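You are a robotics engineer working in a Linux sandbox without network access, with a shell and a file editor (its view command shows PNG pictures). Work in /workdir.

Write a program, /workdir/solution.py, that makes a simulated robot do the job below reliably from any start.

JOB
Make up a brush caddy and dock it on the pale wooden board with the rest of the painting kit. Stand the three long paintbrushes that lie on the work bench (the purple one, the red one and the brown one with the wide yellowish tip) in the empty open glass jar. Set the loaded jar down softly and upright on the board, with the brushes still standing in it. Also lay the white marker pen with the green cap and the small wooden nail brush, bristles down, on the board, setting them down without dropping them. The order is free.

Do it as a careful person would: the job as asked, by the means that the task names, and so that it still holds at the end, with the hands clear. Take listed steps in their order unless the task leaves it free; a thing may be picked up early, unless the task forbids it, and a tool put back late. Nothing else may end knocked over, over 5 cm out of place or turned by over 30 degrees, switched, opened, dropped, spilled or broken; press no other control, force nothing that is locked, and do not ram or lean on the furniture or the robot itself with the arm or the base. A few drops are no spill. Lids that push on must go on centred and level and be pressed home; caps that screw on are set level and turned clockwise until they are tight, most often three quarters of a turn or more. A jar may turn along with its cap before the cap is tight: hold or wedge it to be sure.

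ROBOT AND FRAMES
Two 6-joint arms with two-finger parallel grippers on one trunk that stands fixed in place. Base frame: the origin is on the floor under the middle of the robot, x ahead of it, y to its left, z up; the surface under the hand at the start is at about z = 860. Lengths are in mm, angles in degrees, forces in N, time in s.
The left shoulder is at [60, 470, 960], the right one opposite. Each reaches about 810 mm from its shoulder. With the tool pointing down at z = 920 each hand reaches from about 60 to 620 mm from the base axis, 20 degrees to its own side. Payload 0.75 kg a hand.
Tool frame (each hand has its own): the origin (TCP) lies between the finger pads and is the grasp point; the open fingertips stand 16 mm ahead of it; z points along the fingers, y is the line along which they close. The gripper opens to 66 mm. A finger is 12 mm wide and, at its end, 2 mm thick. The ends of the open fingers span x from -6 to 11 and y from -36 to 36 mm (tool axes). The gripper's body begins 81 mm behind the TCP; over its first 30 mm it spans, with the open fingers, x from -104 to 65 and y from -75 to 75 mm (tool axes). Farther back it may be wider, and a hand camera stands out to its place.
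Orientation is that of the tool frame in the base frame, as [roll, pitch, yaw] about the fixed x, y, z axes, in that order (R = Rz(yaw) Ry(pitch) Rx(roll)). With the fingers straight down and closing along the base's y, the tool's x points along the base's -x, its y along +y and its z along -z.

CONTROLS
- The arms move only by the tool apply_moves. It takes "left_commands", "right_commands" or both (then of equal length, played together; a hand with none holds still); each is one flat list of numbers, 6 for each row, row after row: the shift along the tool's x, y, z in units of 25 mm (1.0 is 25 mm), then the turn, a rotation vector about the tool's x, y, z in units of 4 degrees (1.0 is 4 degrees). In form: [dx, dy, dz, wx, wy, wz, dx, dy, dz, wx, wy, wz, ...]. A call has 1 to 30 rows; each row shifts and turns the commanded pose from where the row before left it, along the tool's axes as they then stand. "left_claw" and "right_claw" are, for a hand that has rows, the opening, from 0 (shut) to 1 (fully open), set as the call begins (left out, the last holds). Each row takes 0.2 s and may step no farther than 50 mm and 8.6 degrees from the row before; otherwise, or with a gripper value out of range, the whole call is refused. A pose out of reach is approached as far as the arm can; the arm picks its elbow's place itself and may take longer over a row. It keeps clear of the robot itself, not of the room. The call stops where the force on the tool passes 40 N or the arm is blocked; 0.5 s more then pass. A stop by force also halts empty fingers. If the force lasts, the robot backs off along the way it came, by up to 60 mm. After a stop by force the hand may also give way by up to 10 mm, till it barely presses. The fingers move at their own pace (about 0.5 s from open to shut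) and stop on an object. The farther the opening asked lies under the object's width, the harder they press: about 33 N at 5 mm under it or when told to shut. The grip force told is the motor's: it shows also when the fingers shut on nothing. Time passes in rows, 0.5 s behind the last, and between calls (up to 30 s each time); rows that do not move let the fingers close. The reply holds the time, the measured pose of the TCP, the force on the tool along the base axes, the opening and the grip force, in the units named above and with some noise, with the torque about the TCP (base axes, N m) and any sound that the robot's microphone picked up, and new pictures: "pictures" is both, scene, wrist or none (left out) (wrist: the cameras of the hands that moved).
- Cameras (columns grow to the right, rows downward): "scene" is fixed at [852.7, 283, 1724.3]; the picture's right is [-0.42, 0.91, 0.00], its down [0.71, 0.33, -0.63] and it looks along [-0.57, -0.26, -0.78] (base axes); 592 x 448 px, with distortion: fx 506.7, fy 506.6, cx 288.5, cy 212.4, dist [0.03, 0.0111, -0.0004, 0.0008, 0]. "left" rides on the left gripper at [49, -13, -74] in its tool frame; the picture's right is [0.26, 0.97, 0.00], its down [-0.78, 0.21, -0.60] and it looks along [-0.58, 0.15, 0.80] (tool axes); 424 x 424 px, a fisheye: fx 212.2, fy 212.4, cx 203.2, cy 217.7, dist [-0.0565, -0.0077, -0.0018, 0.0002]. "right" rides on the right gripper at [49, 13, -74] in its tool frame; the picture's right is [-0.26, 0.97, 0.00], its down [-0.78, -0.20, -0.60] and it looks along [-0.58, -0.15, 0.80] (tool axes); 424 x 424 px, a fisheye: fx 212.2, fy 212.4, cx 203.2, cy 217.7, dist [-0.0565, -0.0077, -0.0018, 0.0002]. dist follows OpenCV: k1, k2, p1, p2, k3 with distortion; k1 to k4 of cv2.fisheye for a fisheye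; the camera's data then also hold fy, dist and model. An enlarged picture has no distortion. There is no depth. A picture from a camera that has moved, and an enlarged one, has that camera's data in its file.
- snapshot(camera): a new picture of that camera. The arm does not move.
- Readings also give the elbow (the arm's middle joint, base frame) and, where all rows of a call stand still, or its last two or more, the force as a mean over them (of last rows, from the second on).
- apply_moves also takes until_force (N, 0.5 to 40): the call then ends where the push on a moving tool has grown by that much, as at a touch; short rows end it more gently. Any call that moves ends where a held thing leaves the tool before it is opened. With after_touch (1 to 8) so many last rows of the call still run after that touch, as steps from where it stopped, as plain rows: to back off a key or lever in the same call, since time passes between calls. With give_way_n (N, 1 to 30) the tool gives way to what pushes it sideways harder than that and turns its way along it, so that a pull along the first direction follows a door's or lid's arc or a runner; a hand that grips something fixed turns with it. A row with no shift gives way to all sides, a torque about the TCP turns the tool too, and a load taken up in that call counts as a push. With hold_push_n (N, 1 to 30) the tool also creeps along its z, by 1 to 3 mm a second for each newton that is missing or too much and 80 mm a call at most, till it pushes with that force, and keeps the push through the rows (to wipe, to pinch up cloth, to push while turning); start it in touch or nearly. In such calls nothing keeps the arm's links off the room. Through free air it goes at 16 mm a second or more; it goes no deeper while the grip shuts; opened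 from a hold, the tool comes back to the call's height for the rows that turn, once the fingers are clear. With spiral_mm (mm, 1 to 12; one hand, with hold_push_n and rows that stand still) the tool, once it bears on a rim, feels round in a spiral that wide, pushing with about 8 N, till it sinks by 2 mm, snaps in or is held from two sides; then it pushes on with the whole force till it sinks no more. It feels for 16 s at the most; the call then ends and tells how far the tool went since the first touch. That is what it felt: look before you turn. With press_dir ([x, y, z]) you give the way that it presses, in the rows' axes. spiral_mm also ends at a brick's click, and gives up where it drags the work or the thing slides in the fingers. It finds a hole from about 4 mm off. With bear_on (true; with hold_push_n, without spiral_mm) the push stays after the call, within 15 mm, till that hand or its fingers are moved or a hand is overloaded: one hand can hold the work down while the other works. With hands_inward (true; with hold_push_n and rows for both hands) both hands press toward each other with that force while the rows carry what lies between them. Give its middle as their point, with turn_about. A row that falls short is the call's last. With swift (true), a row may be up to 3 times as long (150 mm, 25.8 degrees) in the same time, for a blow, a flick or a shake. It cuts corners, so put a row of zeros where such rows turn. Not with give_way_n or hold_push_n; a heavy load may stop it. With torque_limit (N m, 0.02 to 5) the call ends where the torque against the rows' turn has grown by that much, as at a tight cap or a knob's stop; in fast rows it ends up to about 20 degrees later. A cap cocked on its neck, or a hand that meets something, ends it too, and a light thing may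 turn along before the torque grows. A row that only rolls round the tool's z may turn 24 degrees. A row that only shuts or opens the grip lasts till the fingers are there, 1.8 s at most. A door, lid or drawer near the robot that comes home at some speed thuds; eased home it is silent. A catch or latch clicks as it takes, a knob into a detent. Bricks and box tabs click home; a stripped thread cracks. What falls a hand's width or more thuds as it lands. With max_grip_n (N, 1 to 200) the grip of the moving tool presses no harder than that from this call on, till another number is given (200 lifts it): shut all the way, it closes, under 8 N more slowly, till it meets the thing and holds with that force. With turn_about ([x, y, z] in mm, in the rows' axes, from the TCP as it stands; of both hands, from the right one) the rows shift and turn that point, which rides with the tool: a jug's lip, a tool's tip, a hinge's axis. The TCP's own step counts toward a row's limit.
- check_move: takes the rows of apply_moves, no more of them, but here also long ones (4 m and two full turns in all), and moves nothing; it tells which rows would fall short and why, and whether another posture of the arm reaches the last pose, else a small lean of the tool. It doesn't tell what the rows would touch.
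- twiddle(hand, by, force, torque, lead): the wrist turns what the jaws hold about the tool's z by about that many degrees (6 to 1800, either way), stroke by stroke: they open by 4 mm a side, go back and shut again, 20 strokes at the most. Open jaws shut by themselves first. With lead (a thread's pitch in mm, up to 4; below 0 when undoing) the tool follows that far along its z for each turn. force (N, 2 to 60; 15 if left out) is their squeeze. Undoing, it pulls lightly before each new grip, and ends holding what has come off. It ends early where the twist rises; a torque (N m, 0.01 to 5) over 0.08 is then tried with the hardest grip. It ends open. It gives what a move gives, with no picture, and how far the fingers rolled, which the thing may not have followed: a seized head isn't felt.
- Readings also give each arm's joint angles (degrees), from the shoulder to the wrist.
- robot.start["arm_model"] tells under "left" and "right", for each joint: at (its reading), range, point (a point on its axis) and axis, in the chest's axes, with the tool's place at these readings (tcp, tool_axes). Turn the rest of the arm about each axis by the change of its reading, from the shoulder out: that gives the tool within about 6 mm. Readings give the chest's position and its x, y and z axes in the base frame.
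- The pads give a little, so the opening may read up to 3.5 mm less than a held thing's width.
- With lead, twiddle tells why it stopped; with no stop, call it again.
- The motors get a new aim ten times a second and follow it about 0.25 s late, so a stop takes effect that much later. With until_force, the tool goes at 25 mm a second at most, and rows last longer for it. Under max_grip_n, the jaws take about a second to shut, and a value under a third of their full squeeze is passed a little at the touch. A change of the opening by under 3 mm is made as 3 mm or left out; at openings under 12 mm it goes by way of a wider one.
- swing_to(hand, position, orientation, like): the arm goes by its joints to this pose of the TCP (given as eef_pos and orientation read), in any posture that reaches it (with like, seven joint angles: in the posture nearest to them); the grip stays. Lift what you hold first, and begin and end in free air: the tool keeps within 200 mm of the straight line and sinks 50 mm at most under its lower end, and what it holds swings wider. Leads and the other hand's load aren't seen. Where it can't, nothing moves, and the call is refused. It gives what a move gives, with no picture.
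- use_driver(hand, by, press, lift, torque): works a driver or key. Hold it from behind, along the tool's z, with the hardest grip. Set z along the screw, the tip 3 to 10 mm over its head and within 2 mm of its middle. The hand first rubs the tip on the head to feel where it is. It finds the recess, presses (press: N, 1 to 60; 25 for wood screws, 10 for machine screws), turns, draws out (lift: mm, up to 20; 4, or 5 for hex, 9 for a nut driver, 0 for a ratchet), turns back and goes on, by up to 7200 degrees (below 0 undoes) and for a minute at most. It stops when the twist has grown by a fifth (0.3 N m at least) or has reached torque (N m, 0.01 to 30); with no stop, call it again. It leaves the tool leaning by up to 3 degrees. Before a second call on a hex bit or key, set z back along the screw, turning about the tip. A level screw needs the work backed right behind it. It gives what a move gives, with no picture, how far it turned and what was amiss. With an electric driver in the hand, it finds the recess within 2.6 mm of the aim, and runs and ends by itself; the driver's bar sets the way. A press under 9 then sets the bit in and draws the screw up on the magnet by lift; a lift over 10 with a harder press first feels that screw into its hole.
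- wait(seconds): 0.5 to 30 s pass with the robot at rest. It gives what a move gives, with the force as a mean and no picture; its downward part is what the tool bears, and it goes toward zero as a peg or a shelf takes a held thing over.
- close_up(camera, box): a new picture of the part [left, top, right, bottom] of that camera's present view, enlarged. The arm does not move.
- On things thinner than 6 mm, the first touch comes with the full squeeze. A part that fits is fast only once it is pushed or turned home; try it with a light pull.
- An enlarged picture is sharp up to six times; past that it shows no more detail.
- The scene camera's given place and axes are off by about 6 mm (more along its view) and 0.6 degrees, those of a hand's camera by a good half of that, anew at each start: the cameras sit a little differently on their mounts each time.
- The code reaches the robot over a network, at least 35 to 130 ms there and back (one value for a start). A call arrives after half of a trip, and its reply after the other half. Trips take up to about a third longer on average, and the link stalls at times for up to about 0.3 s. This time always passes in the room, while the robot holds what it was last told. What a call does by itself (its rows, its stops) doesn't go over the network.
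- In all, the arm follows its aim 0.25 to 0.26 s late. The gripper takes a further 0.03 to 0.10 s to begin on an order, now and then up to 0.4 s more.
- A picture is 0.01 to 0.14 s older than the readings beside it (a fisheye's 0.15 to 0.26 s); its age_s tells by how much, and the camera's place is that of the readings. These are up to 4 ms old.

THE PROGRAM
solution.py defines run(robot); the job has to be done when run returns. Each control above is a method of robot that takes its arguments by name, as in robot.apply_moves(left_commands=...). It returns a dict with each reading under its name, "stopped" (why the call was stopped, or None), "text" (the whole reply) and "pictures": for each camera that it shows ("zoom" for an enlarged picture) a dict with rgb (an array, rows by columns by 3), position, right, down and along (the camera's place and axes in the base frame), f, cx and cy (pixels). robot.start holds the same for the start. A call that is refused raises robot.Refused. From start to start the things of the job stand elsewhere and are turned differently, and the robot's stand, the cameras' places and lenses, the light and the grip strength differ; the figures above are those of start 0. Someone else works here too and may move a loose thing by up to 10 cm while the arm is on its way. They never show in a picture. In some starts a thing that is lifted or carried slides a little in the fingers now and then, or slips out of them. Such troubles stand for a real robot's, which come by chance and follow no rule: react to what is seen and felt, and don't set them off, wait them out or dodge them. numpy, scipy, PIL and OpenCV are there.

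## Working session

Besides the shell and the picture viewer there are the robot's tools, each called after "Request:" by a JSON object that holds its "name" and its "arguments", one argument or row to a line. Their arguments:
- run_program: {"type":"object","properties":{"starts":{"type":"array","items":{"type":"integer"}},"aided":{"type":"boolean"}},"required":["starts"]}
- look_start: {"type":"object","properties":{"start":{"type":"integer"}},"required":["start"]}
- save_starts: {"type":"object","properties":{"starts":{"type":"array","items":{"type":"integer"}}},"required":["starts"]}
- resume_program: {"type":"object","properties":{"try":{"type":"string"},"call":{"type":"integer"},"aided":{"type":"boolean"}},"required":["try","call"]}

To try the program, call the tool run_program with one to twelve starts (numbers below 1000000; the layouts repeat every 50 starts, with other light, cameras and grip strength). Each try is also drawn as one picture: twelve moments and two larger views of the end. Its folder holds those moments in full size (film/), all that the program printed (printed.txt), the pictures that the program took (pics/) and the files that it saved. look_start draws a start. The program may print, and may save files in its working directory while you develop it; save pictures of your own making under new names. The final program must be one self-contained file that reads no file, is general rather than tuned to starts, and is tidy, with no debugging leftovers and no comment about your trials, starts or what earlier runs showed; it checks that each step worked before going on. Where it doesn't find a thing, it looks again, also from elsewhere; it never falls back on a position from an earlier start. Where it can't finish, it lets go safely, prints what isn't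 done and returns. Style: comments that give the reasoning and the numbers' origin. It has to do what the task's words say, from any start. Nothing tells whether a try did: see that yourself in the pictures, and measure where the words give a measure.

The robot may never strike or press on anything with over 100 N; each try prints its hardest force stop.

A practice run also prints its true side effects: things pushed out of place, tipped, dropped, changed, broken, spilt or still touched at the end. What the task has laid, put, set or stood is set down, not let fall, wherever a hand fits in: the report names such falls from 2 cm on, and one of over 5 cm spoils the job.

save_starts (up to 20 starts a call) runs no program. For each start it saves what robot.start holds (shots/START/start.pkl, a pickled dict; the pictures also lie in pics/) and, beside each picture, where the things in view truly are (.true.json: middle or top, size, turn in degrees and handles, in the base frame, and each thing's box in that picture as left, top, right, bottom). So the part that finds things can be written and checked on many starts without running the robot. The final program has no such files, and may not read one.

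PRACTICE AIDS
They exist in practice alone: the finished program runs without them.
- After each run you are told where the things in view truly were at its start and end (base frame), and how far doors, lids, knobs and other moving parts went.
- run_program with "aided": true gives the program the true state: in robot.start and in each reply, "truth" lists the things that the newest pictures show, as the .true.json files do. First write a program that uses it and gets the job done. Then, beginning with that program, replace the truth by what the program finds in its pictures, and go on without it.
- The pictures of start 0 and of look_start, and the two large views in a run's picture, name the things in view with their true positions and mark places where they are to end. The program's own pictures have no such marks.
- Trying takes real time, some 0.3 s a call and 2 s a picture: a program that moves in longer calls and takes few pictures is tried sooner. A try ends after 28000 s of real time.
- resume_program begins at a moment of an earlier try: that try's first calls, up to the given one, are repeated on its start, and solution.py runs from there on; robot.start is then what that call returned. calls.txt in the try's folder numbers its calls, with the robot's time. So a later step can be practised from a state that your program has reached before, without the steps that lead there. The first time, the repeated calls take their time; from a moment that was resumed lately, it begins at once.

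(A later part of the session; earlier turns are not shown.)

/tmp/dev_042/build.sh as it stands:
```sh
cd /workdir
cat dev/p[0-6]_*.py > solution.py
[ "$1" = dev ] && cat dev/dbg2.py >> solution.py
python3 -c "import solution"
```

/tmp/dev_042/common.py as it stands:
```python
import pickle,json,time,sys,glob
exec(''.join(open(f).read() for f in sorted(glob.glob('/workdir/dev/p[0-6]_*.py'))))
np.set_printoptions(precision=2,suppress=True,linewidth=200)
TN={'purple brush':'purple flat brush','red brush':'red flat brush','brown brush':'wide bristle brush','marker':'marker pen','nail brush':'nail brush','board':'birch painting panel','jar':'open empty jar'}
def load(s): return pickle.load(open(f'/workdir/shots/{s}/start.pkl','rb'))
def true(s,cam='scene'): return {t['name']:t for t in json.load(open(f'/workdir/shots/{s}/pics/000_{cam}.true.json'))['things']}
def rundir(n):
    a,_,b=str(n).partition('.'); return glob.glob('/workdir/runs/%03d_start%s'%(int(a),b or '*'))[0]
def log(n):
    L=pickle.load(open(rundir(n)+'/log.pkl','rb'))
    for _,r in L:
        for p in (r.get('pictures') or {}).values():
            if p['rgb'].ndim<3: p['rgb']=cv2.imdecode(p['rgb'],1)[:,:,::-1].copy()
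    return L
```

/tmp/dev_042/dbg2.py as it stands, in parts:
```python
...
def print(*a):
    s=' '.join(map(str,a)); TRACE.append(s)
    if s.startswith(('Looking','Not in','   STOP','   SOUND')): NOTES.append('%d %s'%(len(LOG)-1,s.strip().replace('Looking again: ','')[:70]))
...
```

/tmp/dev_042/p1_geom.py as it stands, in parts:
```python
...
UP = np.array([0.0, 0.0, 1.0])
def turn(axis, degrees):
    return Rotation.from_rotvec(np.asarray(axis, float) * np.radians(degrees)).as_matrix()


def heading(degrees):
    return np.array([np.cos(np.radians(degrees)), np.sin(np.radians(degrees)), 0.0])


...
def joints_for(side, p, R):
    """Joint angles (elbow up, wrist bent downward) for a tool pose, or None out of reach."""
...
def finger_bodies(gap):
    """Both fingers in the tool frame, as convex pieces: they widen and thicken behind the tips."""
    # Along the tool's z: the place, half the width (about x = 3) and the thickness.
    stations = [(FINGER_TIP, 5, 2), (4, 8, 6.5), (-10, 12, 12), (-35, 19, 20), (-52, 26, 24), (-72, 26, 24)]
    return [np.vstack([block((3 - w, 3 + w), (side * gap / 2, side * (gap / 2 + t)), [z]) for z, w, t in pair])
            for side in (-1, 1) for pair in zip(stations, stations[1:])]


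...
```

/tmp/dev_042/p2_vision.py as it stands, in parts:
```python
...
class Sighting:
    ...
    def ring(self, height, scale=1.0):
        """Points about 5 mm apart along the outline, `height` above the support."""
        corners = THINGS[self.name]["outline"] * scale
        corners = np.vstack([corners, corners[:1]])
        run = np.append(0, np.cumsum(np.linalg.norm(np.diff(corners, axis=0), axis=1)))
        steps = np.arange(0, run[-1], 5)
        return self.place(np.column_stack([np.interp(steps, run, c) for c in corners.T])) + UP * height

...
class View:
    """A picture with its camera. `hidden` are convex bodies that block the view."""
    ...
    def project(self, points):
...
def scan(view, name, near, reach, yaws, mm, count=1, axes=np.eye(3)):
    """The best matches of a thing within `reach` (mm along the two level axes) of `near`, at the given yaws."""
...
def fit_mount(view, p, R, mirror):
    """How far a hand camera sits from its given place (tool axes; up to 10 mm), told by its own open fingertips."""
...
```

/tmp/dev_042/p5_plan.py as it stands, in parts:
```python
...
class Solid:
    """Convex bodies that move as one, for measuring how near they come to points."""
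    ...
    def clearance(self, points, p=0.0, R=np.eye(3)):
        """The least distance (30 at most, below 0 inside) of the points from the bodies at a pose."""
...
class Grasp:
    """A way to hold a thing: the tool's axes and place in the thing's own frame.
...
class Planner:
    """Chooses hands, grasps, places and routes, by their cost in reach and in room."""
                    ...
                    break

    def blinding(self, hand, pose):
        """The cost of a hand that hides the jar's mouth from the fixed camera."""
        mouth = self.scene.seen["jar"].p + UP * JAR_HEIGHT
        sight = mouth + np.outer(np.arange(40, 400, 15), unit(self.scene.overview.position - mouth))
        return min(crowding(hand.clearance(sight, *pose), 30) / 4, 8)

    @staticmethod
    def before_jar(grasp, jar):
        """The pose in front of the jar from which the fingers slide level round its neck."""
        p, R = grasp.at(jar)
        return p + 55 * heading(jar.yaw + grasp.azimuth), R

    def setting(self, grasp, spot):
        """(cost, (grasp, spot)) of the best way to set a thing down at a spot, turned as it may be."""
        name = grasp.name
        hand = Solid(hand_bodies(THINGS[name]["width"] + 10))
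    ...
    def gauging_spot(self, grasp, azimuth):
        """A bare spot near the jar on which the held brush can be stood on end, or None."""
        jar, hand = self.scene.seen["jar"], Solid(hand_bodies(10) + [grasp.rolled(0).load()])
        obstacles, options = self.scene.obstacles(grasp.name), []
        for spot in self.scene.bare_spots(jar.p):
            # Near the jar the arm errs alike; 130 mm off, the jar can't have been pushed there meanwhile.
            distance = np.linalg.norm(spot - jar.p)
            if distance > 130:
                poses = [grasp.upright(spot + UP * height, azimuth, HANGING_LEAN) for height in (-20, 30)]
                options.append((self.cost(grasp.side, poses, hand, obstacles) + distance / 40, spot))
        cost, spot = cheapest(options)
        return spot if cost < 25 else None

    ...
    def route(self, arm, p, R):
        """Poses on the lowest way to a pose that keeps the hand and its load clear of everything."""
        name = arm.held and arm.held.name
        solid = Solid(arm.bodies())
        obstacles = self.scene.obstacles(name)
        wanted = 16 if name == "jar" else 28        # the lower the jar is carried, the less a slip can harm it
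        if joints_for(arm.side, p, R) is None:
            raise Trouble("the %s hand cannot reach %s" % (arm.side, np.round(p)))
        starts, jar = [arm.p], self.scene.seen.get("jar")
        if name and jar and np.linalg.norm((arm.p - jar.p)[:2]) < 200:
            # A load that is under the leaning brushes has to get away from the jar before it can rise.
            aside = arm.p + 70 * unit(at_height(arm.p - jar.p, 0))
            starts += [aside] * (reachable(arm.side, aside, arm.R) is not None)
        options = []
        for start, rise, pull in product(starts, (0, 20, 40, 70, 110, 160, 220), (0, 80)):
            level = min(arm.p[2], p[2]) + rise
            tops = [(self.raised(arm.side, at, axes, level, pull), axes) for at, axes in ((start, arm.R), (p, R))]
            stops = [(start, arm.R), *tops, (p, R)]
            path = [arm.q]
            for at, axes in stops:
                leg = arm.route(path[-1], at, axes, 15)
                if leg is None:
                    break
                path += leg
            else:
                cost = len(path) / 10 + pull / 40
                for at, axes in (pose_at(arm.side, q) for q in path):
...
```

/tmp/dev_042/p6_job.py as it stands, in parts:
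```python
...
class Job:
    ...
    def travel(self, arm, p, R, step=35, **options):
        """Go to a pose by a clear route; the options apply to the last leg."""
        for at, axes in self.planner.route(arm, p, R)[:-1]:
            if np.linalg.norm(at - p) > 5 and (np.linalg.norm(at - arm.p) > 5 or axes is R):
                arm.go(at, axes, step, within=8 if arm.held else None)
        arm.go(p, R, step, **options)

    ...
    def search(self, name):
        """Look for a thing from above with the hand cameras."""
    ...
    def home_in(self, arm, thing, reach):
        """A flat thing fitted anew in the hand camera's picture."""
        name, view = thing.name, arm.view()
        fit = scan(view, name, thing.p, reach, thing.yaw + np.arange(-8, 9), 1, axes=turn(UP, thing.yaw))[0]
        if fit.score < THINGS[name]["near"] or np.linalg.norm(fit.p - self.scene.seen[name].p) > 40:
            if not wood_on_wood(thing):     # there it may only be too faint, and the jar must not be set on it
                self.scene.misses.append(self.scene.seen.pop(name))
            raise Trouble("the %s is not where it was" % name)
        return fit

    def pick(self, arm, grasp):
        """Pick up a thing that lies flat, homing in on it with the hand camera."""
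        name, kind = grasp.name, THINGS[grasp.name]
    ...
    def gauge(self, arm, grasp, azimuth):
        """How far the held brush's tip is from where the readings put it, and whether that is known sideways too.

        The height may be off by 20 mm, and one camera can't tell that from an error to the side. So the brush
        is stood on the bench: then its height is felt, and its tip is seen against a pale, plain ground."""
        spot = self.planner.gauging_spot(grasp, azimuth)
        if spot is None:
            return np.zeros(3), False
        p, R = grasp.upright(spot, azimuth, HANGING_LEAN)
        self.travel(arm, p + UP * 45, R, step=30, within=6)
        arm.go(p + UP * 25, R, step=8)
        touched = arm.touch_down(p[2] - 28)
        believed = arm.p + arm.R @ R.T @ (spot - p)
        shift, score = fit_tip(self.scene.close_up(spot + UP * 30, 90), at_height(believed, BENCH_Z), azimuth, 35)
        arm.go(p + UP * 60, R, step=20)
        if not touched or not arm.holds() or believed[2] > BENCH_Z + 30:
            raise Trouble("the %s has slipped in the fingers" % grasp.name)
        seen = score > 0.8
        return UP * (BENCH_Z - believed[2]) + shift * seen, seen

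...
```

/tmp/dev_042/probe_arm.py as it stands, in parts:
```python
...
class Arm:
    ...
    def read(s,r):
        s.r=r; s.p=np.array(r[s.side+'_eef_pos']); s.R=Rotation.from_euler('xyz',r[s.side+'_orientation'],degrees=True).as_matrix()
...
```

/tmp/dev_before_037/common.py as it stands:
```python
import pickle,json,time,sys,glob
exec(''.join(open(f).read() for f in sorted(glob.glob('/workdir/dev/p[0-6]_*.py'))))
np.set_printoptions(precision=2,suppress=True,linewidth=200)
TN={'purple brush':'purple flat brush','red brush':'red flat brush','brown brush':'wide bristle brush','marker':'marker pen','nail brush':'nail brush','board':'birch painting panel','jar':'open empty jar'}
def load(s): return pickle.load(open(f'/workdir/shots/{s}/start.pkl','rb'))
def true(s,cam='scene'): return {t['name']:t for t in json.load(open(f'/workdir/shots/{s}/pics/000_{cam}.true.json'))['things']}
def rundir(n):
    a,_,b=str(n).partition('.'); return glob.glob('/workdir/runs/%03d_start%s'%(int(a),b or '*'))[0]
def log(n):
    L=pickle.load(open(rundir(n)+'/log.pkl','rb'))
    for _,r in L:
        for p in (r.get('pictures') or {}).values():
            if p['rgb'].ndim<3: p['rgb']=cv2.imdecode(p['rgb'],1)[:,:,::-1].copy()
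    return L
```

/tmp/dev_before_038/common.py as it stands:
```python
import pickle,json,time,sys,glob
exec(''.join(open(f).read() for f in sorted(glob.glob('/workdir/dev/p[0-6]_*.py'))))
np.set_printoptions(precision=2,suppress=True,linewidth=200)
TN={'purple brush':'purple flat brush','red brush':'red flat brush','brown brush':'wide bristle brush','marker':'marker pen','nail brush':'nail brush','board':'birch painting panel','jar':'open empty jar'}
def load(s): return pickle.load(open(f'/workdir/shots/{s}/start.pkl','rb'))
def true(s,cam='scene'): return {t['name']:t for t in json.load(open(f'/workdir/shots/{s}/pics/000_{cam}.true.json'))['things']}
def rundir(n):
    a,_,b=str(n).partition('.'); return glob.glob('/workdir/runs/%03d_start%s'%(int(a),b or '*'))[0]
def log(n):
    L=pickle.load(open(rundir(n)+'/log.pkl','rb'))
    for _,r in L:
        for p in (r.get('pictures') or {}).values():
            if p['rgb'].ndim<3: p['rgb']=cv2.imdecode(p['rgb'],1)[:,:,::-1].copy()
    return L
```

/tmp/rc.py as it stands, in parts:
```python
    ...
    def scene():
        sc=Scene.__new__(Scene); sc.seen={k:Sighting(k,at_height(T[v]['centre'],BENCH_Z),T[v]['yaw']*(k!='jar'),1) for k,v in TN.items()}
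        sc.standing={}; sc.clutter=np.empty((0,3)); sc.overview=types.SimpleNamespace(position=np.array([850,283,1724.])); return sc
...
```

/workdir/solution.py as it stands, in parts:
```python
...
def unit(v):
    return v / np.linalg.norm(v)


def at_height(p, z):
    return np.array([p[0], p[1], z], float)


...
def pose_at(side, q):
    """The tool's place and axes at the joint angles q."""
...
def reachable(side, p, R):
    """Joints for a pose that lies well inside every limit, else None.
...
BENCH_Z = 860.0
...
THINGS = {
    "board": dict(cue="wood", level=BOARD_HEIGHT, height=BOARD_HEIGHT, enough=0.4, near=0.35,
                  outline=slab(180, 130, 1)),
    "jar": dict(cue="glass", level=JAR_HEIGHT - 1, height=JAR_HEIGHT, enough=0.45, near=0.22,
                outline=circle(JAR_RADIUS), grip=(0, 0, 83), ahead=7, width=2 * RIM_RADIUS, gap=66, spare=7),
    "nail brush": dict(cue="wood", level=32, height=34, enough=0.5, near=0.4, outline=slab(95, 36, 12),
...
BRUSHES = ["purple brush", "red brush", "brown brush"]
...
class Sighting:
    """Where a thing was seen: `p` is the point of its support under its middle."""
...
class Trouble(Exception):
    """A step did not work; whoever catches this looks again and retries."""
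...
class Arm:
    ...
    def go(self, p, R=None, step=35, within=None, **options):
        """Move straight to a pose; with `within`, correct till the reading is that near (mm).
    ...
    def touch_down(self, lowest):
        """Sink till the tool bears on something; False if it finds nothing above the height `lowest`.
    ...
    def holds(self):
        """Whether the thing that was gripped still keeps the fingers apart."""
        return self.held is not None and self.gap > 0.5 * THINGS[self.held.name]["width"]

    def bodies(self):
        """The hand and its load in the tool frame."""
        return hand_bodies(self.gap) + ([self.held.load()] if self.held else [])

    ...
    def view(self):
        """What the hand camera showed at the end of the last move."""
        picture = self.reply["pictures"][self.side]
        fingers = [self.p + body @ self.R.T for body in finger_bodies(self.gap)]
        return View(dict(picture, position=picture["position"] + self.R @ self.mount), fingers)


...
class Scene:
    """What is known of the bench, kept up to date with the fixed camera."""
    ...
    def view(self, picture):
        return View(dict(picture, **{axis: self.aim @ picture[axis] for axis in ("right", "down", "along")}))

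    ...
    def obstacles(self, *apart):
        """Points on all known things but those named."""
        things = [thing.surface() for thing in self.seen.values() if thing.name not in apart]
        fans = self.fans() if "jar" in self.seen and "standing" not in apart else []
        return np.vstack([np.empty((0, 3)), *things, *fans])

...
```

```bash
cd /workdir; sed -n 420,540p dev/p2_vision.py; cat > /tmp/prof.py <<'E'
exec(open('/workdir/dev/common.py').read())
d='/workdir/runs/042_start48/pics/'
def pic(n):
    c=json.load(open(d+n+'.json')); c['rgb']=cv2.imread(d+n+'.png')[:,:,::-1].copy(); return c
def pose(c):
    # tool pose from the camera's given place on the left gripper
    A=np.column_stack([c[k] for k in('right','down','along')]); B=np.array([[.26,.97,0],[-.78,.21,-.6],[-.58,.15,.8]]).T
    u,_,v=np.linalg.svd(A@B.T); R=u@v; return np.array(c['position'])-R@[49,-13,-74],R
c=pic('000_left'); mount=fit_mount(View(c),*pose(c),1); print(mount)
ims=[]
for n in ['209_left','210_left','253_left','254_left','378_left','379_left']:
    c=pic(n); p,R=pose(c)
    v=View(dict(c,position=c['position']+R@mount),[p+b@R.T for b in finger_bodies(34)])
    best=scan(v,'red brush',np.array([403,175,860.]),(60,25),-95+np.arange(-8,9),1,axes=turn(UP,-95))[0]
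    prof=[scan(v,'red brush',best.p+heading(best.yaw)*s,(1,6),best.yaw+np.arange(-2,3),1,axes=turn(UP,best.yaw))[0].score for s in range(-50,21,5)]
    print(n,p,best.p,best.yaw,np.array(prof))
    im=c['rgb'][:,:,::-1].copy(); im=cv2.resize(im,None,fx=1.5,fy=1.5)
    cv2.polylines(im,[np.round(v.project(best.ring(5))*1.5).astype(np.int32)],True,(0,255,0),1); ims.append(im)
cv2.imwrite('/workdir/view/a.png',np.vstack([np.hstack(ims[::2]),np.hstack(ims[1::2])]))
E
python /tmp/prof.py
```

```text
    return shift, scores[at]


def fit_fingers(view, before, p, R, gap, reach):
    """How far the open fingers appear from where they are read, at their height, and the score."""
    sheet = Sheet(view, p + R[:, 2] * FINGER_TIP, 200, 0.7)
    pieces = [sheet.draw(p + body @ R.T) for body in finger_bodies(gap)]
    stencil = sheet.stencil([pieces[k] for k in FINGER_ENDS], np.max(pieces, axis=0))
    scores, _ = sheet.scores([stencil], reach, lambda points: change_map(view, before, points))
    at, shift = sheet.peak(scores)
    return shift, scores[at]


def fit_mount(view, p, R, mirror):
    """How far a hand camera sits from its given place (tool axes; up to 10 mm), told by its own open fingertips."""
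    # The fingers as the left camera sees them, cast onto the plane of their tips: x and y in the tool frame.
    outlines = [(8.3, -33.5), (-2, -33.5), (-60, -53), (-5.3, -70)], [(8.3, 33.5), (-2, 33.5), (-59, 70), (-0.3, 70)]
    normal, moment = np.zeros((3, 3)), np.zeros(3)
    for outline in outlines:
        corners = p + np.array([(x, y * mirror, FINGER_TIP) for x, y in outline]) @ R.T
        tip = corners[:2].mean(0)
        sheet = Sheet(view, tip, 22, 0.3, R)
        stencil = sheet.outline(sheet.draw(corners))
        scores, _ = sheet.scores([stencil], 14, lambda points: edge_map(view, points, sheet.mm))
        at, shift = sheet.peak(scores)
        if scores[at] < 0.5:
            return np.zeros(3)
        # The camera lies where the two lines of sight cross, if they are laid through the true tips.
        ray = unit(tip + shift - view.position)
        across = np.eye(3) - np.outer(ray, ray)
        normal, moment = normal + across, moment + across @ tip
    return (np.linalg.solve(normal, moment) - view.position) @ R


def fit_jar(view, jar, reach):
    """The jar fitted from the side by a hand camera; its size tells how far off it is."""
    ahead = unit(at_height(jar.p - view.position, 0))
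    sheet = Sheet(view, jar.p + UP * 40, 120, 0.8, np.column_stack([np.cross(UP, ahead), UP, ahead]))
    neck = jar.p + UP * 80
    stencils, poses = [], list(product(range(-reach, reach + 1, 2), (-5, -2.5, 0, 2.5, 5)))
    for depth, roll in poses:       # the hand may be rolled by some degrees more than it reads
        bodies = (neck + ahead * depth + (body - neck) @ turn(ahead, roll).T for body in jar_bodies(jar.p))
        stencils.append(sheet.outline(sheet.draw(*bodies)))
    scores, which = sheet.scores(stencils, reach, lambda points: glass_edges(view, points, sheet.mm))
    at, shift = sheet.peak(scores)
    return Sighting("jar", jar.p + ahead * poses[which[at]][0] + shift, 0, scores[at])


def strip(view, brush):
    """Colours and cue on a strip along a brush, in 1 mm steps: 25 rows across it, 191 columns along."""
    points = view.grid(brush.p + UP * 5, (125, 30), 1, turn(UP, brush.yaw))
    return view.sample(points)[0][18:-18, 30:-30], cue_map("thin", view, points, 1)[18:-18, 30:-30]


def refine(view, rough, reach=8, swing=4, mm=1.0):
    """A rough sighting fitted more closely. A brush is also tried end for end."""
    yaws = rough.yaw + np.linspace(-swing, swing, 2 * int(swing) + 1)
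    if rough.name not in BRUSHES:
        fit = scan(view, rough.name, rough.p, reach, yaws, mm)[0]
        if wood_on_wood(fit):   # the marker's edges may pass for its sides, but the marker is not wood
            fit.score -= np.mean(cue_map("wood", view, fit.ring(32, 0.6)[:, None], mm) < 0.2)
        return fit
    fits = [scan(view, rough.name, rough.p, reach, yaws + flip, mm)[0] for flip in (0, 180)]
    for fit in fits:        # the head is the wider end; a pencil has no wider end
        cue = strip(view, fit)[1]
        fit.score += 0.4 * (cue[:, -30:].mean() - cue[:, :30].mean()) - hue_error(view, fit)
    worse, best = sorted(fits, key=lambda fit: fit.score)
    best.lead = best.score - worse.score
    return best


def hue_error(view, brush):
    """How badly the colour of a streak's handle suits the brush that it is taken for."""
    colours, cue = (a[10:15, 40:130] for a in strip(view, brush))
    if np.sum(cue > 0.5) < 20:
        return 1.0
    r, g, b = np.log(colours[cue > 0.5].mean(0))
    hue = np.array([r - g, b - g]) / max(-g, 0.3)       # per unit of darkness, so that blur doesn't matter
    errors = {name: np.linalg.norm(hue - THINGS[name]["hue"]) for name in BRUSHES}
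    # Light and camera shift a hue by up to 0.2; the three handles lie 0.35 or more apart.
    # Taking one of them for another does no harm, as they are much alike in shape, so that counts half.
    least = min(errors.values())
    return max(least - 0.2, 0) + (errors[brush.name] - least) / 2


# The part of the bench that the two arms cover: its middle and its half sizes.
WORK_MIDDLE, WORK_HALF = np.array([450.0, 0.0, BENCH_Z]), (280, 560)


def candidates(view, name):
    """The likeliest places of a thing anywhere on the bench, the best first."""
    if name in BRUSHES:         # a coarse match may lie far along the streak
        rough = scan(view, name, WORK_MIDDLE, WORK_HALF, np.arange(0, 360, 4), 2.5, count=6)
        fits = [refine(view, streak, reach=45, swing=3, mm=1.5) for streak in rough]
    else:
        yaws = {"jar": [0], "marker": np.arange(0, 360, 6)}.get(name, np.arange(0, 180, 8))
        rough = scan(view, name, WORK_MIDDLE, WORK_HALF, yaws, 2.5, count=5)
        fits = [refine(view, thing, swing=0 if name == "jar" else 6, mm=1.5) for thing in rough]
    return sorted(fits, key=lambda fit: -fit.score)[:4]


def clutter(view):
    """Points that may lie inside something tall: columns that hide the bench all the way from its level up.

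    Nearer than x = 300 the bench may end. The pigment jars, the tallest things, are 115 mm high."""
    feet = view.grid(np.array([550.0, 0.0, BENCH_Z]), (250, 650), 10)
    solid, points = True, []
    for height in range(0, 121, 10):
        colours, seen = view.sample(feet + UP * height, 4)
        solid = solid & seen & ((colours.min(-1) < 0.75) | (np.ptp(colours, axis=-1) > 0.15))
        if height in (40, 60, 80, 100, 120):
            points.append(feet[solid] + UP * height)
    return np.vstack(points)


[-0.96  1.04 -4.28]
209_left [406.26 155.88 931.51] [398.27 155.34 860.  ] -90.0 [0.59 0.59 0.6  0.63 0.65 0.66 0.66 0.68 0.68 0.7  0.71 0.68 0.65 0.62 0.59]
210_left [402.55 133.58 896.07] [398.83 150.27 860.  ] -90.0 [0.45 0.46 0.49 0.51 0.5  0.5  0.5  0.5  0.5  0.52 0.54 0.54 0.53 0.53 0.52]
253_left [411.17 153.9  930.68] [401.26 155.08 860.  ] -94.0 [0.59 0.59 0.61 0.64 0.66 0.67 0.69 0.71 0.72 0.74 0.75 0.73 0.69 0.65 0.62]
254_left [401.78 132.52 895.89] [400.82 150.1  860.  ] -94.0 [0.44 0.44 0.47 0.49 0.49 0.5  0.51 0.51 0.51 0.56 0.57 0.57 0.56 0.56 0.55]
378_left [418.72 154.95 930.56] [410.48 157.28 860.  ] -103.0 [0.6  0.6  0.61 0.63 0.66 0.69 0.72 0.73 0.74 0.74 0.75 0.74 0.71 0.66 0.63]
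379_left [408.46 132.3  897.41] [408.88 150.39 860.  ] -103.0 [0.47 0.47 0.49 0.52 0.54 0.55 0.56 0.57 0.56 0.58 0.59 0.58 0.57 0.56 0.54]
```

View /workdir/view/a.png

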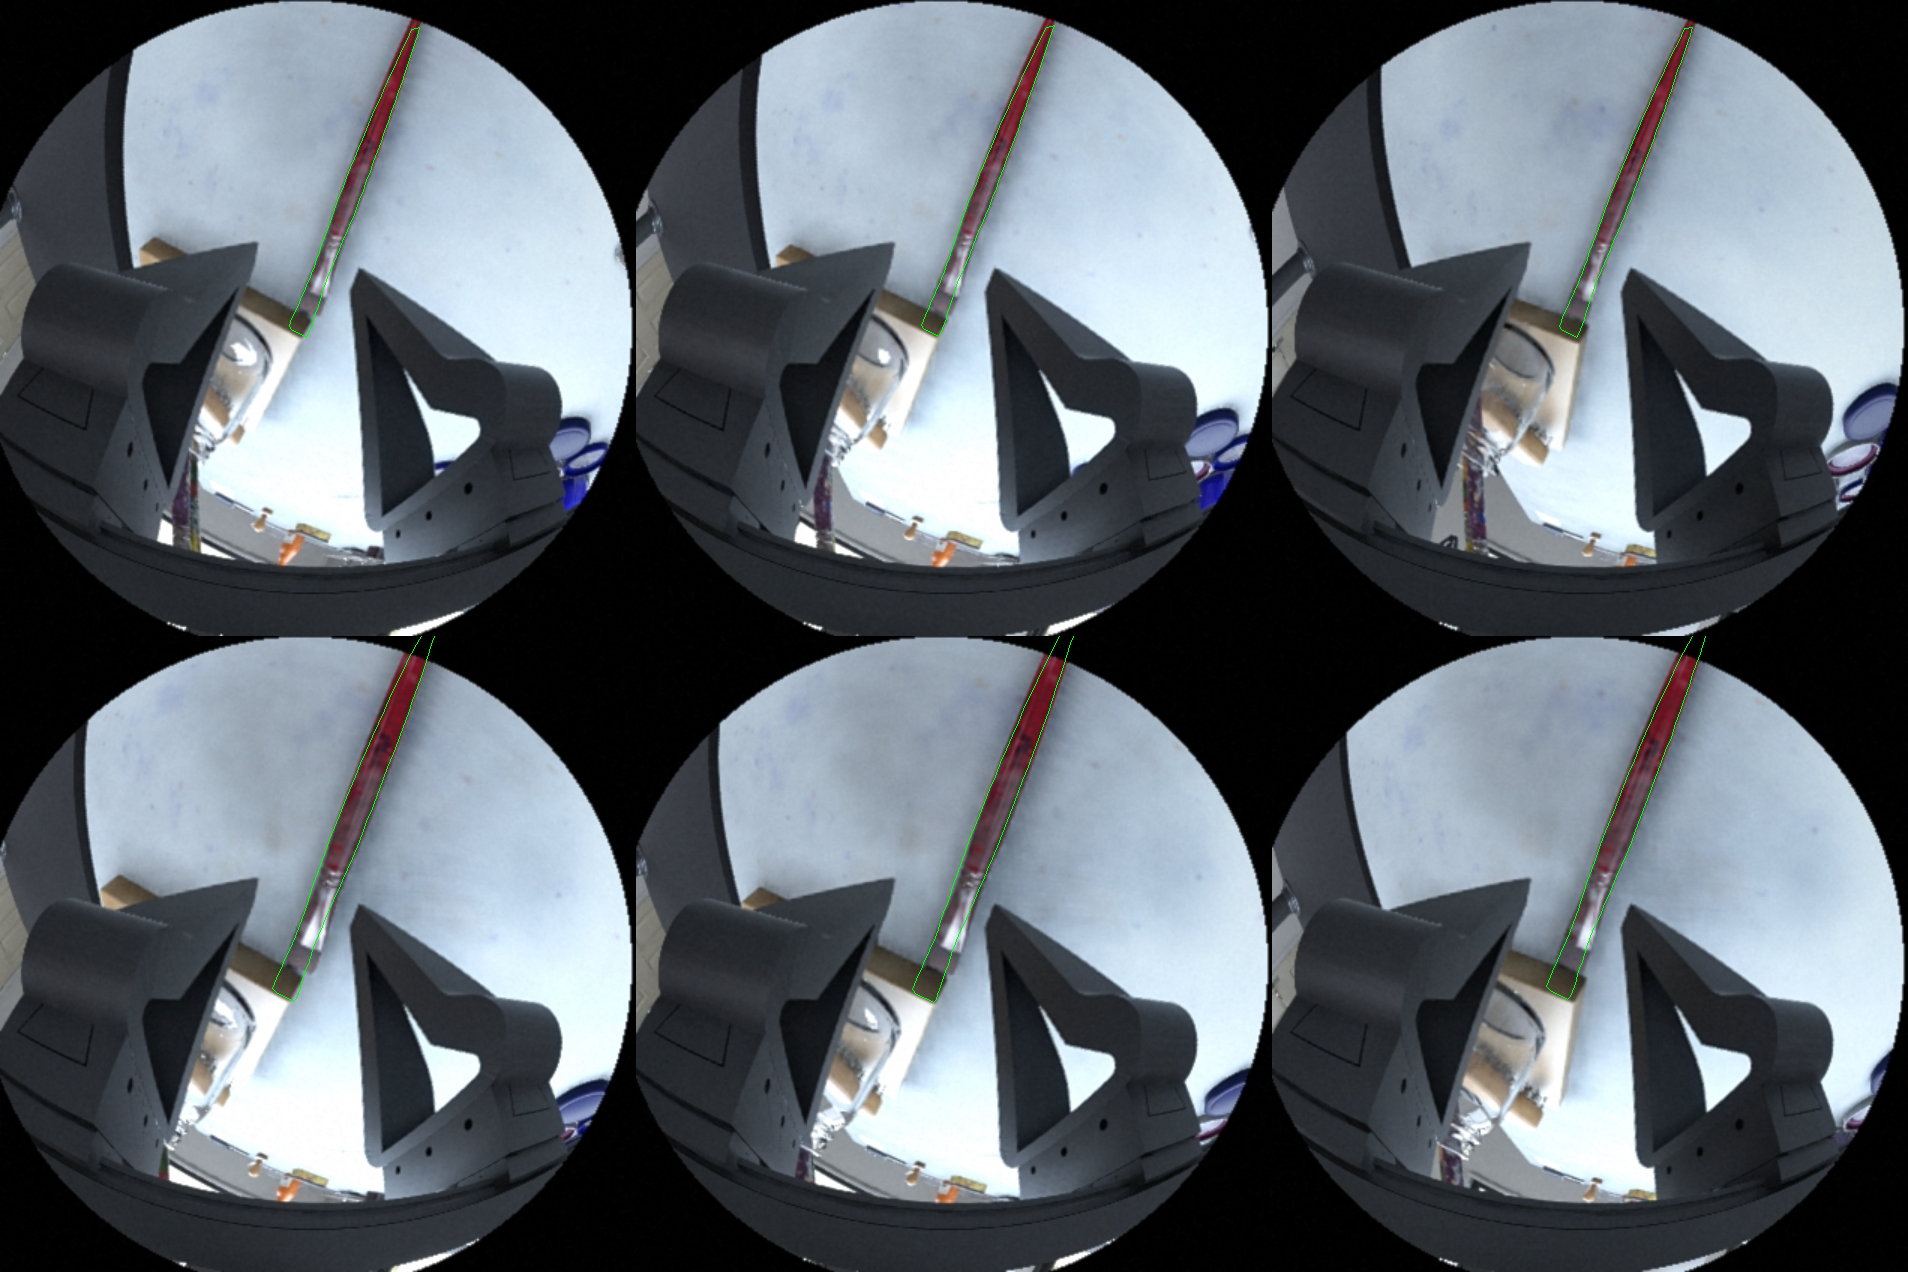

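```bash
cd /workdir; cat runs/043_start48/trace.txt | sed -n 60,110p; ls -d runs/0{3,4}*_start* | wc -l; ls runs/0{2,3,4}*/trace.txt | wc -l
```

```text
  84 lift -> None gap 8.2
  85 gauging_spot -> [340.7 146.7 860. ] 
  91 touch_down -> True z 986.8 gap 8.2 F [-0.6, 2.5, 7.2] ([349.0, 137.0, 957.0], -28.0, 88, [860.0, 1054.0])
  92 fit_tip -> [ 5.  -9.3  0. ] 1.00 
  93 gauge -> [ 5.  -9.3 -0.5] True 
  97 hidden -> True jar
  97 fit_tip -> [-2.6  8.   0. ] 0.98 
  100 hidden -> True jar
  100 fit_tip -> [ 1.6 -2.4  0. ] 0.79 
  100 aim_at_jar ->  true tip rel rim [ 0.6 -7.9 15.1]
101 lower_into_jar   
  104 lower_into_jar -> None [([480.0, 60.0, 948.0], 0.0, 88, [862.0, 1035.0]), ([459.0, 59.0, 903.0], 23.0, 0, [860.0, 946.0])]
106 survey 
  107 inspect -> <purple brush [453. 232. 860.] y444 s0.65 err [13. 12.] 174 lead 0.25> 
  107 has_fallen -> False <red brush [655.5 -15.5 860. ] y211 s0.51 err [175.5 -75.5] -149 lead 0.58>
  107 has_fallen -> False <red brush [591.  26. 860.] y68 s0.50 err [111. -34.] 68 lead 0.52>
  107 has_fallen -> False <red brush [650.5 -69.  860. ] y237 s0.35 err [ 170.5 -129. ] -123 lead 0.10>
  107 has_fallen -> False <red brush [ 634.5 -199.   860. ] y337 s0.05 err [ 154.5 -259. ] -23 lead 0.15>
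  107 in_the_way -> None 
108 stand_in_jar   <left purple brush az180 t15 r0>
  108 standing -> 0.00 0 
109 pick   <left purple brush az180 t15 r0>
  109 home_in -> <purple brush [441.1 214.1 860. ] y450 s0.68 err [ 1.1 -5.9] -180> 
  109 refine -> <purple brush [441.1 216.1 860. ] y631 s0.95 err [ 1.1 -3.9] 1 lead 0.38> 
Looking again: the purple brush lies the other way round
111 survey 
  111 has_fallen -> False <red brush [655.5 -15.5 860. ] y211 s0.50 err [175.5 -75.5] -149 lead 0.57>
  111 has_fallen -> False <red brush [591.  26. 860.] y68 s0.50 err [111. -34.] 68 lead 0.52>
  111 has_fallen -> False <red brush [451.5 235.  860. ] y442 s0.33 err [-28.5 175. ] 82 lead 0.14>
  111 has_fallen -> False <red brush [682.5 -15.  860. ] y60 s0.33 err [202.5 -75. ] 60 lead 0.23>
  111 in_the_way -> None 
112 stand_in_jar   <right brown brush az180 t15 r0>
  112 standing -> 1.08 20 
113 pick   <right brown brush az180 t15 r0>
  113 home_in -> <brown brush [ 447.7 -312.   860. ] y73 s0.86 err [ 1.7 -7. ] 1> 
  113 refine -> <brown brush [ 447.7 -312.   860. ] y73 s1.07 err [ 1.7 -7. ] 1 lead 0.65> 
  114 home_in -> <brown brush [ 446.8 -311.7  860. ] y73 s0.85 err [ 0.8 -6.7] 1> 
  117 touch_down -> True z 877.1 gap 34.1 F [4.2, 1.7, 8.4]
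  118 grip -> 8.6 z 877.2
  119 lift -> None gap 8.6
  120 gauging_spot -> [520.7 -63.3 860. ] 
  125 touch_down -> True z 976.1 gap 8.6 F [1.5, -1.2, 6.4] ([528.0, -65.0, 959.0], 0.0, 82, [859.0, 1058.0])
  126 fit_tip -> [-9.1 -1.4  0. ] 1.00 
  127 gauge -> [-9.1 -1.4  4.7] True 
  131 hidden -> True jar
  131 fit_tip -> [1.4 5.9 0. ] 1.00 
  135 hidden -> True jar
  135 fit_tip -> [ 0.5 -1.3  0. ] 1.00 
  135 aim_at_jar ->  true tip rel rim [ -1.2 -14.1  14.8]
136 lower_into_jar   
  139 lower_into_jar -> None [([479.0, 61.0, 949.0], 1.0, 88, [862.0, 1035.0]), ([480.0, 51.0, 953.0], -3.0, 66, [861.0, 1045.0]), ([459.0, 59.0, 903.0], 23.0, 0, [860.0, 946.0])]
141
159
```

```bash
cd /workdir; cat > /tmp/al.py <<'E'
import re,glob,numpy as np
rows=[]
for f in sorted(glob.glob('/workdir/runs/0*/trace.txt')):
    seen={}; cur=None
    for l in open(f):
        m=re.search(r'(inspect|home_in) -> <(\w+ brush) \[(.*?)\] y(-?\d+) s([\d.]+) err \[(.*?)\]',l)
        if m and m[2]!='nail brush':
            p=np.array(m[3].split(),float); y=np.radians(float(m[4])); h=np.array([np.cos(y),np.sin(y)]); e=np.array(m[6].split(),float)
            if m[1]=='inspect':
                if np.hypot(*e)<35: seen[m[2]]=(p[:2],e@h)
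            elif m[2] in seen:
                if cur is None or cur['n']!=m[2]: cur=dict(f=f[14:-10],n=m[2],scene=seen[m[2]][1],d=[],e=[])
                cur['d'].append((p[:2]-seen[m[2]][0])@h); cur['e'].append(e@h)
        if re.match(r'\d+ pick ',l): cur=None
        m=re.search(r'gauge -> \[(.*?)\]',l)
        if m and cur and len(cur['d'])==2:
            cur['g']=float(m[1].split()[2]); rows.append(cur); cur=None
print(len(rows))
A=np.array([[r['scene'],r['d'][0],r['d'][1],r['d'][1]-r['d'][0],r['e'][1],r['g']] for r in rows])
np.set_printoptions(precision=1,suppress=True,linewidth=200)
for n,c in zip(['scene err','hover-scene','low-scene','low-hover','low err','gauge z'],A.T): print(n,np.percentile(c,[0,1,5,25,50,75,95,99,100]),c.std().round(1))
print(np.corrcoef(A.T).round(2))
for r,a in zip(rows,A):
    if abs(a[2])>20 or abs(a[5])>18: print(r['f'],r['n'],a)
E
python /tmp/al.py; grep -l "has slipped" runs/0{2,3,4}*/trace.txt
```

```text
168
scene err [-27.6 -14.2  -7.6  -2.2   1.1   4.3   9.   14.8  17.6] 5.7
hover-scene [-17.1 -16.5 -12.6  -6.9  -0.1   6.   13.   25.   26.3] 8.4
low-scene [-16.8 -15.2 -12.2  -4.9  -0.    5.4  15.2  26.3  27.7] 8.4
low-hover [-7.  -4.2 -3.1 -1.   0.1  2.   4.9  6.3  7. ] 2.3
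low err [-12.8 -11.2  -7.5  -3.5  -0.1   5.8  14.3  19.1  19.1] 6.7
gauge z [-24.2 -17.  -12.3  -3.2   0.6   3.5  11.   14.   14.9] 6.6
[[ 1.  -0.6 -0.6  0.1  0.1  0. ]
 [-0.6  1.   1.  -0.1  0.7 -0.4]
 [-0.6  1.   1.   0.1  0.7 -0.5]
 [ 0.1 -0.1  0.1  1.   0.2 -0.1]
 [ 0.1  0.7  0.7  0.2  1.  -0.6]
 [ 0.  -0.4 -0.5 -0.1 -0.6  1. ]]
037_start636 red brush [-7.7 25.  25.9  0.9 18.2 -5.6]
038_start713 brown brush [ -4.5  11.9  15.8   3.9  11.4 -24.2]
038_start756 purple brush [-15.4  25.   27.1   2.1  11.7 -13.5]
040_start904 brown brush [-27.6  26.3  27.7   1.3  -0.2  -9.1]
041_start933 purple brush [ -2.4  11.   18.    7.   15.6 -18.5]
041_start936 red brush [-2.3 20.  21.   1.  18.8 -6.3]
runs/021_start38/trace.txt
```

```bash
cd /workdir; cat dev/ed.py; cat > /tmp/e1.py <<'E'
def sub(path, a, b):
    s = open(path).read(); assert s.count(a) == 1, (s.count(a), a); open(path, 'w').write(s.replace(a, b))
J, P = '/workdir/dev/p6_job.py', '/workdir/dev/p5_plan.py'
sub(J, '''        name, view = thing.name, arm.view()
        fit = scan(view, name, thing.p, reach, thing.yaw + np.arange(-8, 9), 1, axes=turn(UP, thing.yaw))[0]
        if fit.score < THINGS[name]["near"] or np.linalg.norm(fit.p - self.scene.seen[name].p) > 40:
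''', '''        name, view = thing.name, arm.view()
        fit = scan(view, name, thing.p, reach, thing.yaw + np.arange(-8, 9), 1, axes=turn(UP, thing.yaw))[0]
        shift = fit.p - self.scene.seen[name].p
        if fit.score < THINGS[name]["near"] or np.linalg.norm(shift) > 40:
''')
sub(J, '''            raise Trouble("the %s is not where it was" % name)
        return fit
''', '''            raise Trouble("the %s is not where it was" % name)
        if name in BRUSHES:     # a dark edge beyond the bristles can pass for more brush; the arm seldom errs by over 15
            fit.p -= heading(fit.yaw) * max(shift @ heading(fit.yaw) - 15, 0)
        return fit
''')
sub(J, '''        The height may be off by 20 mm, and one camera can't tell that from an error to the side. So the brush
        is stood on the bench: then its height is felt, and its tip is seen against a pale, plain ground."""''',
'''        The arm and the grip may each put its height off by 20 mm, and one camera can't tell that from an error to the
        side. So the brush is stood on the bench: then its height is felt, and its tip is seen on a plain ground."""''')
sub(J, '''        self.travel(arm, p + UP * 45, R, step=30, within=6)
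        arm.go(p + UP * 25, R, step=8)
        touched = arm.touch_down(p[2] - 28)
''', '''        self.travel(arm, p + UP * 55, R, step=30, within=6)
        arm.go(p + UP * 32, R, step=8)
        touched = arm.touch_down(p[2] - 32)
''')
sub(J, '''        arm.go(p + UP * 60, R, step=20)
        if not touched or not arm.holds() or believed[2] > BENCH_Z + 30:''', '''        arm.go(at_height(p, arm.p[2] + 60), R, step=20)
        if not touched or not arm.holds() or believed[2] > BENCH_Z + 40:''')
sub(P, 'for height in (-20, 30)]', 'for height in (-20, 40)]')
sub(P, '''        starts, jar = [arm.p], self.scene.seen.get("jar")
        if name and jar and np.linalg.norm((arm.p - jar.p)[:2]) < 200:
            # A load that is under the leaning brushes has to get away from the jar before it can rise.
            aside = arm.p + 70 * unit(at_height(arm.p - jar.p, 0))
            starts += [aside] * (reachable(arm.side, aside, arm.R) is not None)
        options = []
        for start, rise, pull in product(starts, (0, 20, 40, 70, 110, 160, 220), (0, 80)):
            level = min(arm.p[2], p[2]) + rise
            tops = [(self.raised(arm.side, at, axes, level, pull), axes) for at, axes in ((start, arm.R), (p, R))]
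            stops = [(start, arm.R), *tops, (p, R)]
''', '''        starts, ends = [arm.p, *self.sidesteps(arm, arm.p, arm.R)], [p, *self.sidesteps(arm, p, R)]
        options = []
        for start, end, rise, pull in product(starts, ends, (0, 20, 40, 70, 110, 160, 220), (0, 80)):
            level = min(arm.p[2], p[2]) + rise
            tops = [(self.raised(arm.side, at, axes, level, pull), axes) for at, axes in ((start, arm.R), (end, R))]
            stops = [(start, arm.R), *tops, (end, R), (p, R)]
''')
sub(P, '''    @staticmethod
    def raised(''', '''    def sidesteps(self, arm, p, R):
        """Points farther from the jar for a load that is near it: under leaning brushes it can't rise or sink."""
        jar = self.scene.seen.get("jar")
        if not (arm.held and jar and self.scene.standing) or np.linalg.norm((p - jar.p)[:2]) > 200:
            return []
        aside = p + 70 * unit(at_height(p - jar.p, 0))
        return [aside] * (reachable(arm.side, aside, R) is not None)

    @staticmethod
    def raised(''')
E
python /tmp/e1.py; sh dev/build.sh; awk 'length>120{print FILENAME": "FNR": "length}' solution.py
cat > /tmp/rt.py <<'E'
exec(open('/workdir/dev/common.py').read())
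class A(Arm):
    def __init__(s,p,e):
        s.side='left'; s.read({'left_eef_pos':p,'left_orientation':e,'left_finger_gap':9.8}); s.held=Grasp('left','red brush',180,15,20)
sc=Scene.__new__(Scene); sc.clutter=np.empty((0,3)); sc.standing={'purple brush':10,'brown brush':10}
sc.seen={'jar':Sighting('jar',[358,42,878]),'board':Sighting('board',[331,-9,860],-94),'marker':Sighting('marker',[290,-8,878],85),'nail brush':Sighting('nail brush',[348,-43,878],124)}
a=A([358.5,191.8,1045],[-0.5,78.8,-0.6]); R=Rotation.from_euler('xyz',[-159.4,13.6,94.4],degrees=True).as_matrix()
for y in (125,140,160):
    t=time.process_time(); st=Planner(sc,[]).route(a,np.array([403,y,901.]),R); print([s[0].round() for s in st],round(time.process_time()-t,2))
    solid=Solid(a.bodies()); path=[a.q]
    for at,ax in st: path+=a.route(path[-1],at,ax,15)
    print(np.array([solid.clearance(sc.obstacles(),*pose_at('left',q)) for q in path]).round().astype(int))
E
python /tmp/rt.py
```

```text
def sub(f,a,b,n=1):
    f='/workdir/dev/'+f; s=open(f).read(); assert s.count(a)>=1,(f,a); open(f,'w').write(s.replace(a,b) if n==0 else s.replace(a,b,n))
def between(f,a,b,new):
    f='/workdir/dev/'+f; s=open(f).read(); i=s.index(a); j=s.index(b,i) if b else len(s); open(f,'w').write(s[:i]+new+s[j:])
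solution.py: 1361: 121
[array([ 359.,  262., 1045.]), array([ 293.,  308., 1061.]), array([ 347.,  182., 1061.]), array([403., 125., 901.]), array([403., 125., 901.])] 1.25
[ 30  30  30  30  30  30  30  30  30  30  30  30  30  30  30  30  30  30  30  30  30  30  30  30  30  30  30  30  30  30  30  30  30  30  30  25  27  26  22  27  30  30  30  30  30  30  30  30  30
  25  23  17  11  11  12   8  -3 -14 -10  -4   3   3]
[array([ 359.,  262., 1045.]), array([ 293.,  308., 1061.]), array([ 345.,  195., 1061.]), array([403., 140., 901.]), array([403., 140., 901.])] 1.19
[30 30 30 30 30 30 30 30 30 30 30 30 30 30 30 30 30 30 30 30 30 30 30 30 30 30 30 30 30 30 30 30 30 30 30 30 24 26 26 26 30 30 30 30 30 30 30 30 30 30 27 24 23 23 23 12  0 -9 -6 -1  7  7]
[array([ 358.,  192., 1045.]), array([ 300.,  246., 1121.]), array([ 344.,  214., 1121.]), array([403., 160., 901.]), array([403., 160., 901.])] 1.08
[30 30 30 30 30 30 30 30 30 30 30 30 30 30 30 30 30 30 30 30 30 30 30 30 30 30 30 30 30 30 30 30 30 30 30 30 30 30 30 30 30 30 30 30 30 30 30 30 30 30 30 26 27 28 30 30 19  7 -4  1  9 10 10]
```

```bash
cd /workdir; cat >> /tmp/rt.py <<'E'
p=np.array([403,125,901.]); pl=Planner(sc,[]); print(pl.sidesteps(a,p,R))
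e=p+70*unit(at_height(p-sc.seen['jar'].p,0)); print(e,joints_for('left',e,R))
solid=Solid(a.bodies())
for t in np.linspace(0,1,6): print([round(solid.clearance(sc.obstacles(),p+(e-p)*t+UP*h,R)) for h in range(0,200,15)])
E
python /tmp/rt.py | tail -8
```

```text
[array([436.36, 186.54, 901.  ])]
[436.36 186.54 901.  ] [-27.86  33.67  74.53 -22.11  83.51  65.03]
[3, -2, -7, -7, 4, 8, 2, -4, 0, -1, -2, 7, 16, 26]
[9, 4, -1, -1, 10, 12, 8, 5, 2, -3, 4, 14, 24, 30]
[17, 13, 8, 5, 15, 21, 17, 13, 8, 4, 13, 23, 30, 30]
[26, 22, 17, 12, 20, 26, 21, 16, 11, 13, 23, 30, 30, 30]
[30, 28, 23, 18, 25, 30, 29, 25, 20, 23, 30, 30, 30, 30]
[30, 30, 29, 24, 30, 30, 30, 30, 30, 30, 30, 30, 30, 30]
```

```bash
cd /workdir; cat >> /tmp/rt.py <<'E'
_c=cheapest
def cheapest(o):
    o=sorted(o,key=lambda x:x[0])
    for c,s in o[:4]+[x for x in o if x[1][3][0][1]>150][:4]: print(round(c),[k[0].round() for k in s])
    return _c(o)
pl.route(a,p,R)
for z in (901,950,1000,1061,1121): print(z,joints_for('left',at_height(e,z),R), pl.raised('left',e,R,z,0))
E
python /tmp/rt.py | tail -13; sed -n 1361p solution.py
```

```text
521 [array([ 359.,  262., 1045.]), array([ 293.,  308., 1061.]), array([ 347.,  182., 1061.]), array([403., 125., 901.]), array([403., 125., 901.])]
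525 [array([ 358.,  192., 1045.]), array([ 300.,  246., 1061.]), array([ 347.,  182., 1061.]), array([403., 125., 901.]), array([403., 125., 901.])]
566 [array([ 358.,  192., 1045.]), array([ 300.,  246., 1121.]), array([ 347.,  182., 1121.]), array([403., 125., 901.]), array([403., 125., 901.])]
566 [array([ 359.,  262., 1045.]), array([ 293.,  308., 1121.]), array([ 347.,  182., 1121.]), array([403., 125., 901.]), array([403., 125., 901.])]
829 [array([ 359.,  262., 1045.]), array([ 359.,  262., 1121.]), array([ 404.,  211., 1121.]), array([436., 187., 901.]), array([403., 125., 901.])]
841 [array([ 358.,  192., 1045.]), array([ 300.,  246., 1121.]), array([ 372.,  235., 1121.]), array([436., 187., 901.]), array([403., 125., 901.])]
841 [array([ 359.,  262., 1045.]), array([ 293.,  308., 1121.]), array([ 372.,  235., 1121.]), array([436., 187., 901.]), array([403., 125., 901.])]
845 [array([ 358.,  192., 1045.]), array([ 300.,  246., 1061.]), array([ 372.,  235., 1061.]), array([436., 187., 901.]), array([403., 125., 901.])]
901 [-27.86  33.67  74.53 -22.11  83.51  65.03] [436.36 186.54 901.  ]
950 [-27.86  31.06  69.35 -21.96  90.72  62.11] [436.36 186.54 950.  ]
1000 [-27.86  29.85  61.78 -22.24  98.86  58.8 ] [ 436.36  186.54 1000.  ]
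1061 [-27.86  31.21  47.78 -23.53 110.51  53.72] [ 436.36  186.54 1061.  ]
1121 None [ 404.41  210.6  1121.  ]
        if name in BRUSHES:     # a dark edge beyond the bristles can pass for more brush; the arm seldom errs by over 15
```

```bash
cd /workdir; python - <<'E'
s=open('/tmp/rt.py').read()
s=s.replace("for y in (125","g=min((Grasp('left','red brush',180,t,r) for t in range(-20,26,5) for r in (0,10,-10,20,-20)),key=lambda g:Rotation.from_matrix((turn(UP,-92)@g.axes).T@R).magnitude()); print(g.tilt,g.roll); a.held=g\nfor y in (125")
open('/tmp/rt.py','w').write(s)
E
python /tmp/rt.py | head -24
```

```text
-15 -20
[array([ 359.,  262., 1045.]), array([ 359.,  262., 1121.]), array([ 404.,  211., 1121.]), array([436., 187., 901.]), array([403., 125., 901.])] 1.44
[30 30 30 30 30 30 30 30 30 30 30 30 30 30 30 30 30 30 30 30 30 30 30 30 30 30 30 30 30 30 30 30 30 30 30 30 30 30 30 30 30 30 30 30 30 30 30 30 30 30 30 30 30 30 30 30 29 27 30 30 30 30 28 28 30 30
 30 25 13  8  8  2]
[array([ 359.,  262., 1045.]), array([ 359.,  262., 1121.]), array([ 408.,  221., 1121.]), array([432., 204., 901.]), array([403., 140., 901.])] 1.41
[30 30 30 30 30 30 30 30 30 30 30 30 30 30 30 30 30 30 30 30 30 30 30 30 30 30 30 30 30 30 30 30 30 30 30 30 30 30 30 30 30 30 30 30 30 30 30 30 30 30 30 30 30 30 30 30 30 30 30 30 30 30 30 28 30 30
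 30 30 27 15  8  6]
[array([ 359.,  262., 1045.]), array([ 359.,  262., 1121.]), array([ 420.,  231., 1121.]), array([428., 225., 901.]), array([403., 160., 901.])] 1.33
[30 30 30 30 30 30 30 30 30 30 30 30 30 30 30 30 30 30 30 30 30 30 30 30 30 30 30 30 30 30 30 30 30 30 30 30 30 30 30 30 30 30 30 30 30 30 30 30 30 30 30 30 30 30 30 30 30 30 30 30 30 30 30 30 30 30
 30 30 30 27 22  9]
[array([436.36, 186.54, 901.  ])]
[436.36 186.54 901.  ] [-27.86  33.67  74.53 -22.11  83.51  65.03]
[2, -2, -7, -7, 2, 2, 4, 2, 0, -3, -1, -3, 3, 18]
[8, 4, -1, -1, 10, 10, 10, 5, 2, -2, -5, 1, 3, 18]
[8, 13, 8, 5, 15, 19, 17, 15, 10, 4, -2, -3, 6, 18]
[13, 22, 17, 12, 20, 27, 22, 16, 13, 10, 6, 1, 12, 18]
[25, 28, 23, 18, 25, 30, 30, 28, 23, 18, 13, 13, 14, 26]
[30, 30, 29, 24, 30, 30, 30, 30, 30, 25, 25, 25, 25, 30]
72 [array([ 359.,  262., 1045.]), array([ 359.,  262., 1121.]), array([ 404.,  211., 1121.]), array([436., 187., 901.]), array([403., 125., 901.])]
74 [array([ 358.,  192., 1045.]), array([ 300.,  246., 1121.]), array([ 372.,  235., 1121.]), array([436., 187., 901.]), array([403., 125., 901.])]
75 [array([ 359.,  262., 1045.]), array([ 293.,  308., 1121.]), array([ 372.,  235., 1121.]), array([436., 187., 901.]), array([403., 125., 901.])]
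75 [array([ 358.,  192., 1045.]), array([ 300.,  246., 1061.]), array([ 372.,  235., 1061.]), array([436., 187., 901.]), array([403., 125., 901.])]
72 [array([ 359.,  262., 1045.]), array([ 359.,  262., 1121.]), array([ 404.,  211., 1121.]), array([436., 187., 901.]), array([403., 125., 901.])]
74 [array([ 358.,  192., 1045.]), array([ 300.,  246., 1121.]), array([ 372.,  235., 1121.]), array([436., 187., 901.]), array([403., 125., 901.])]
```

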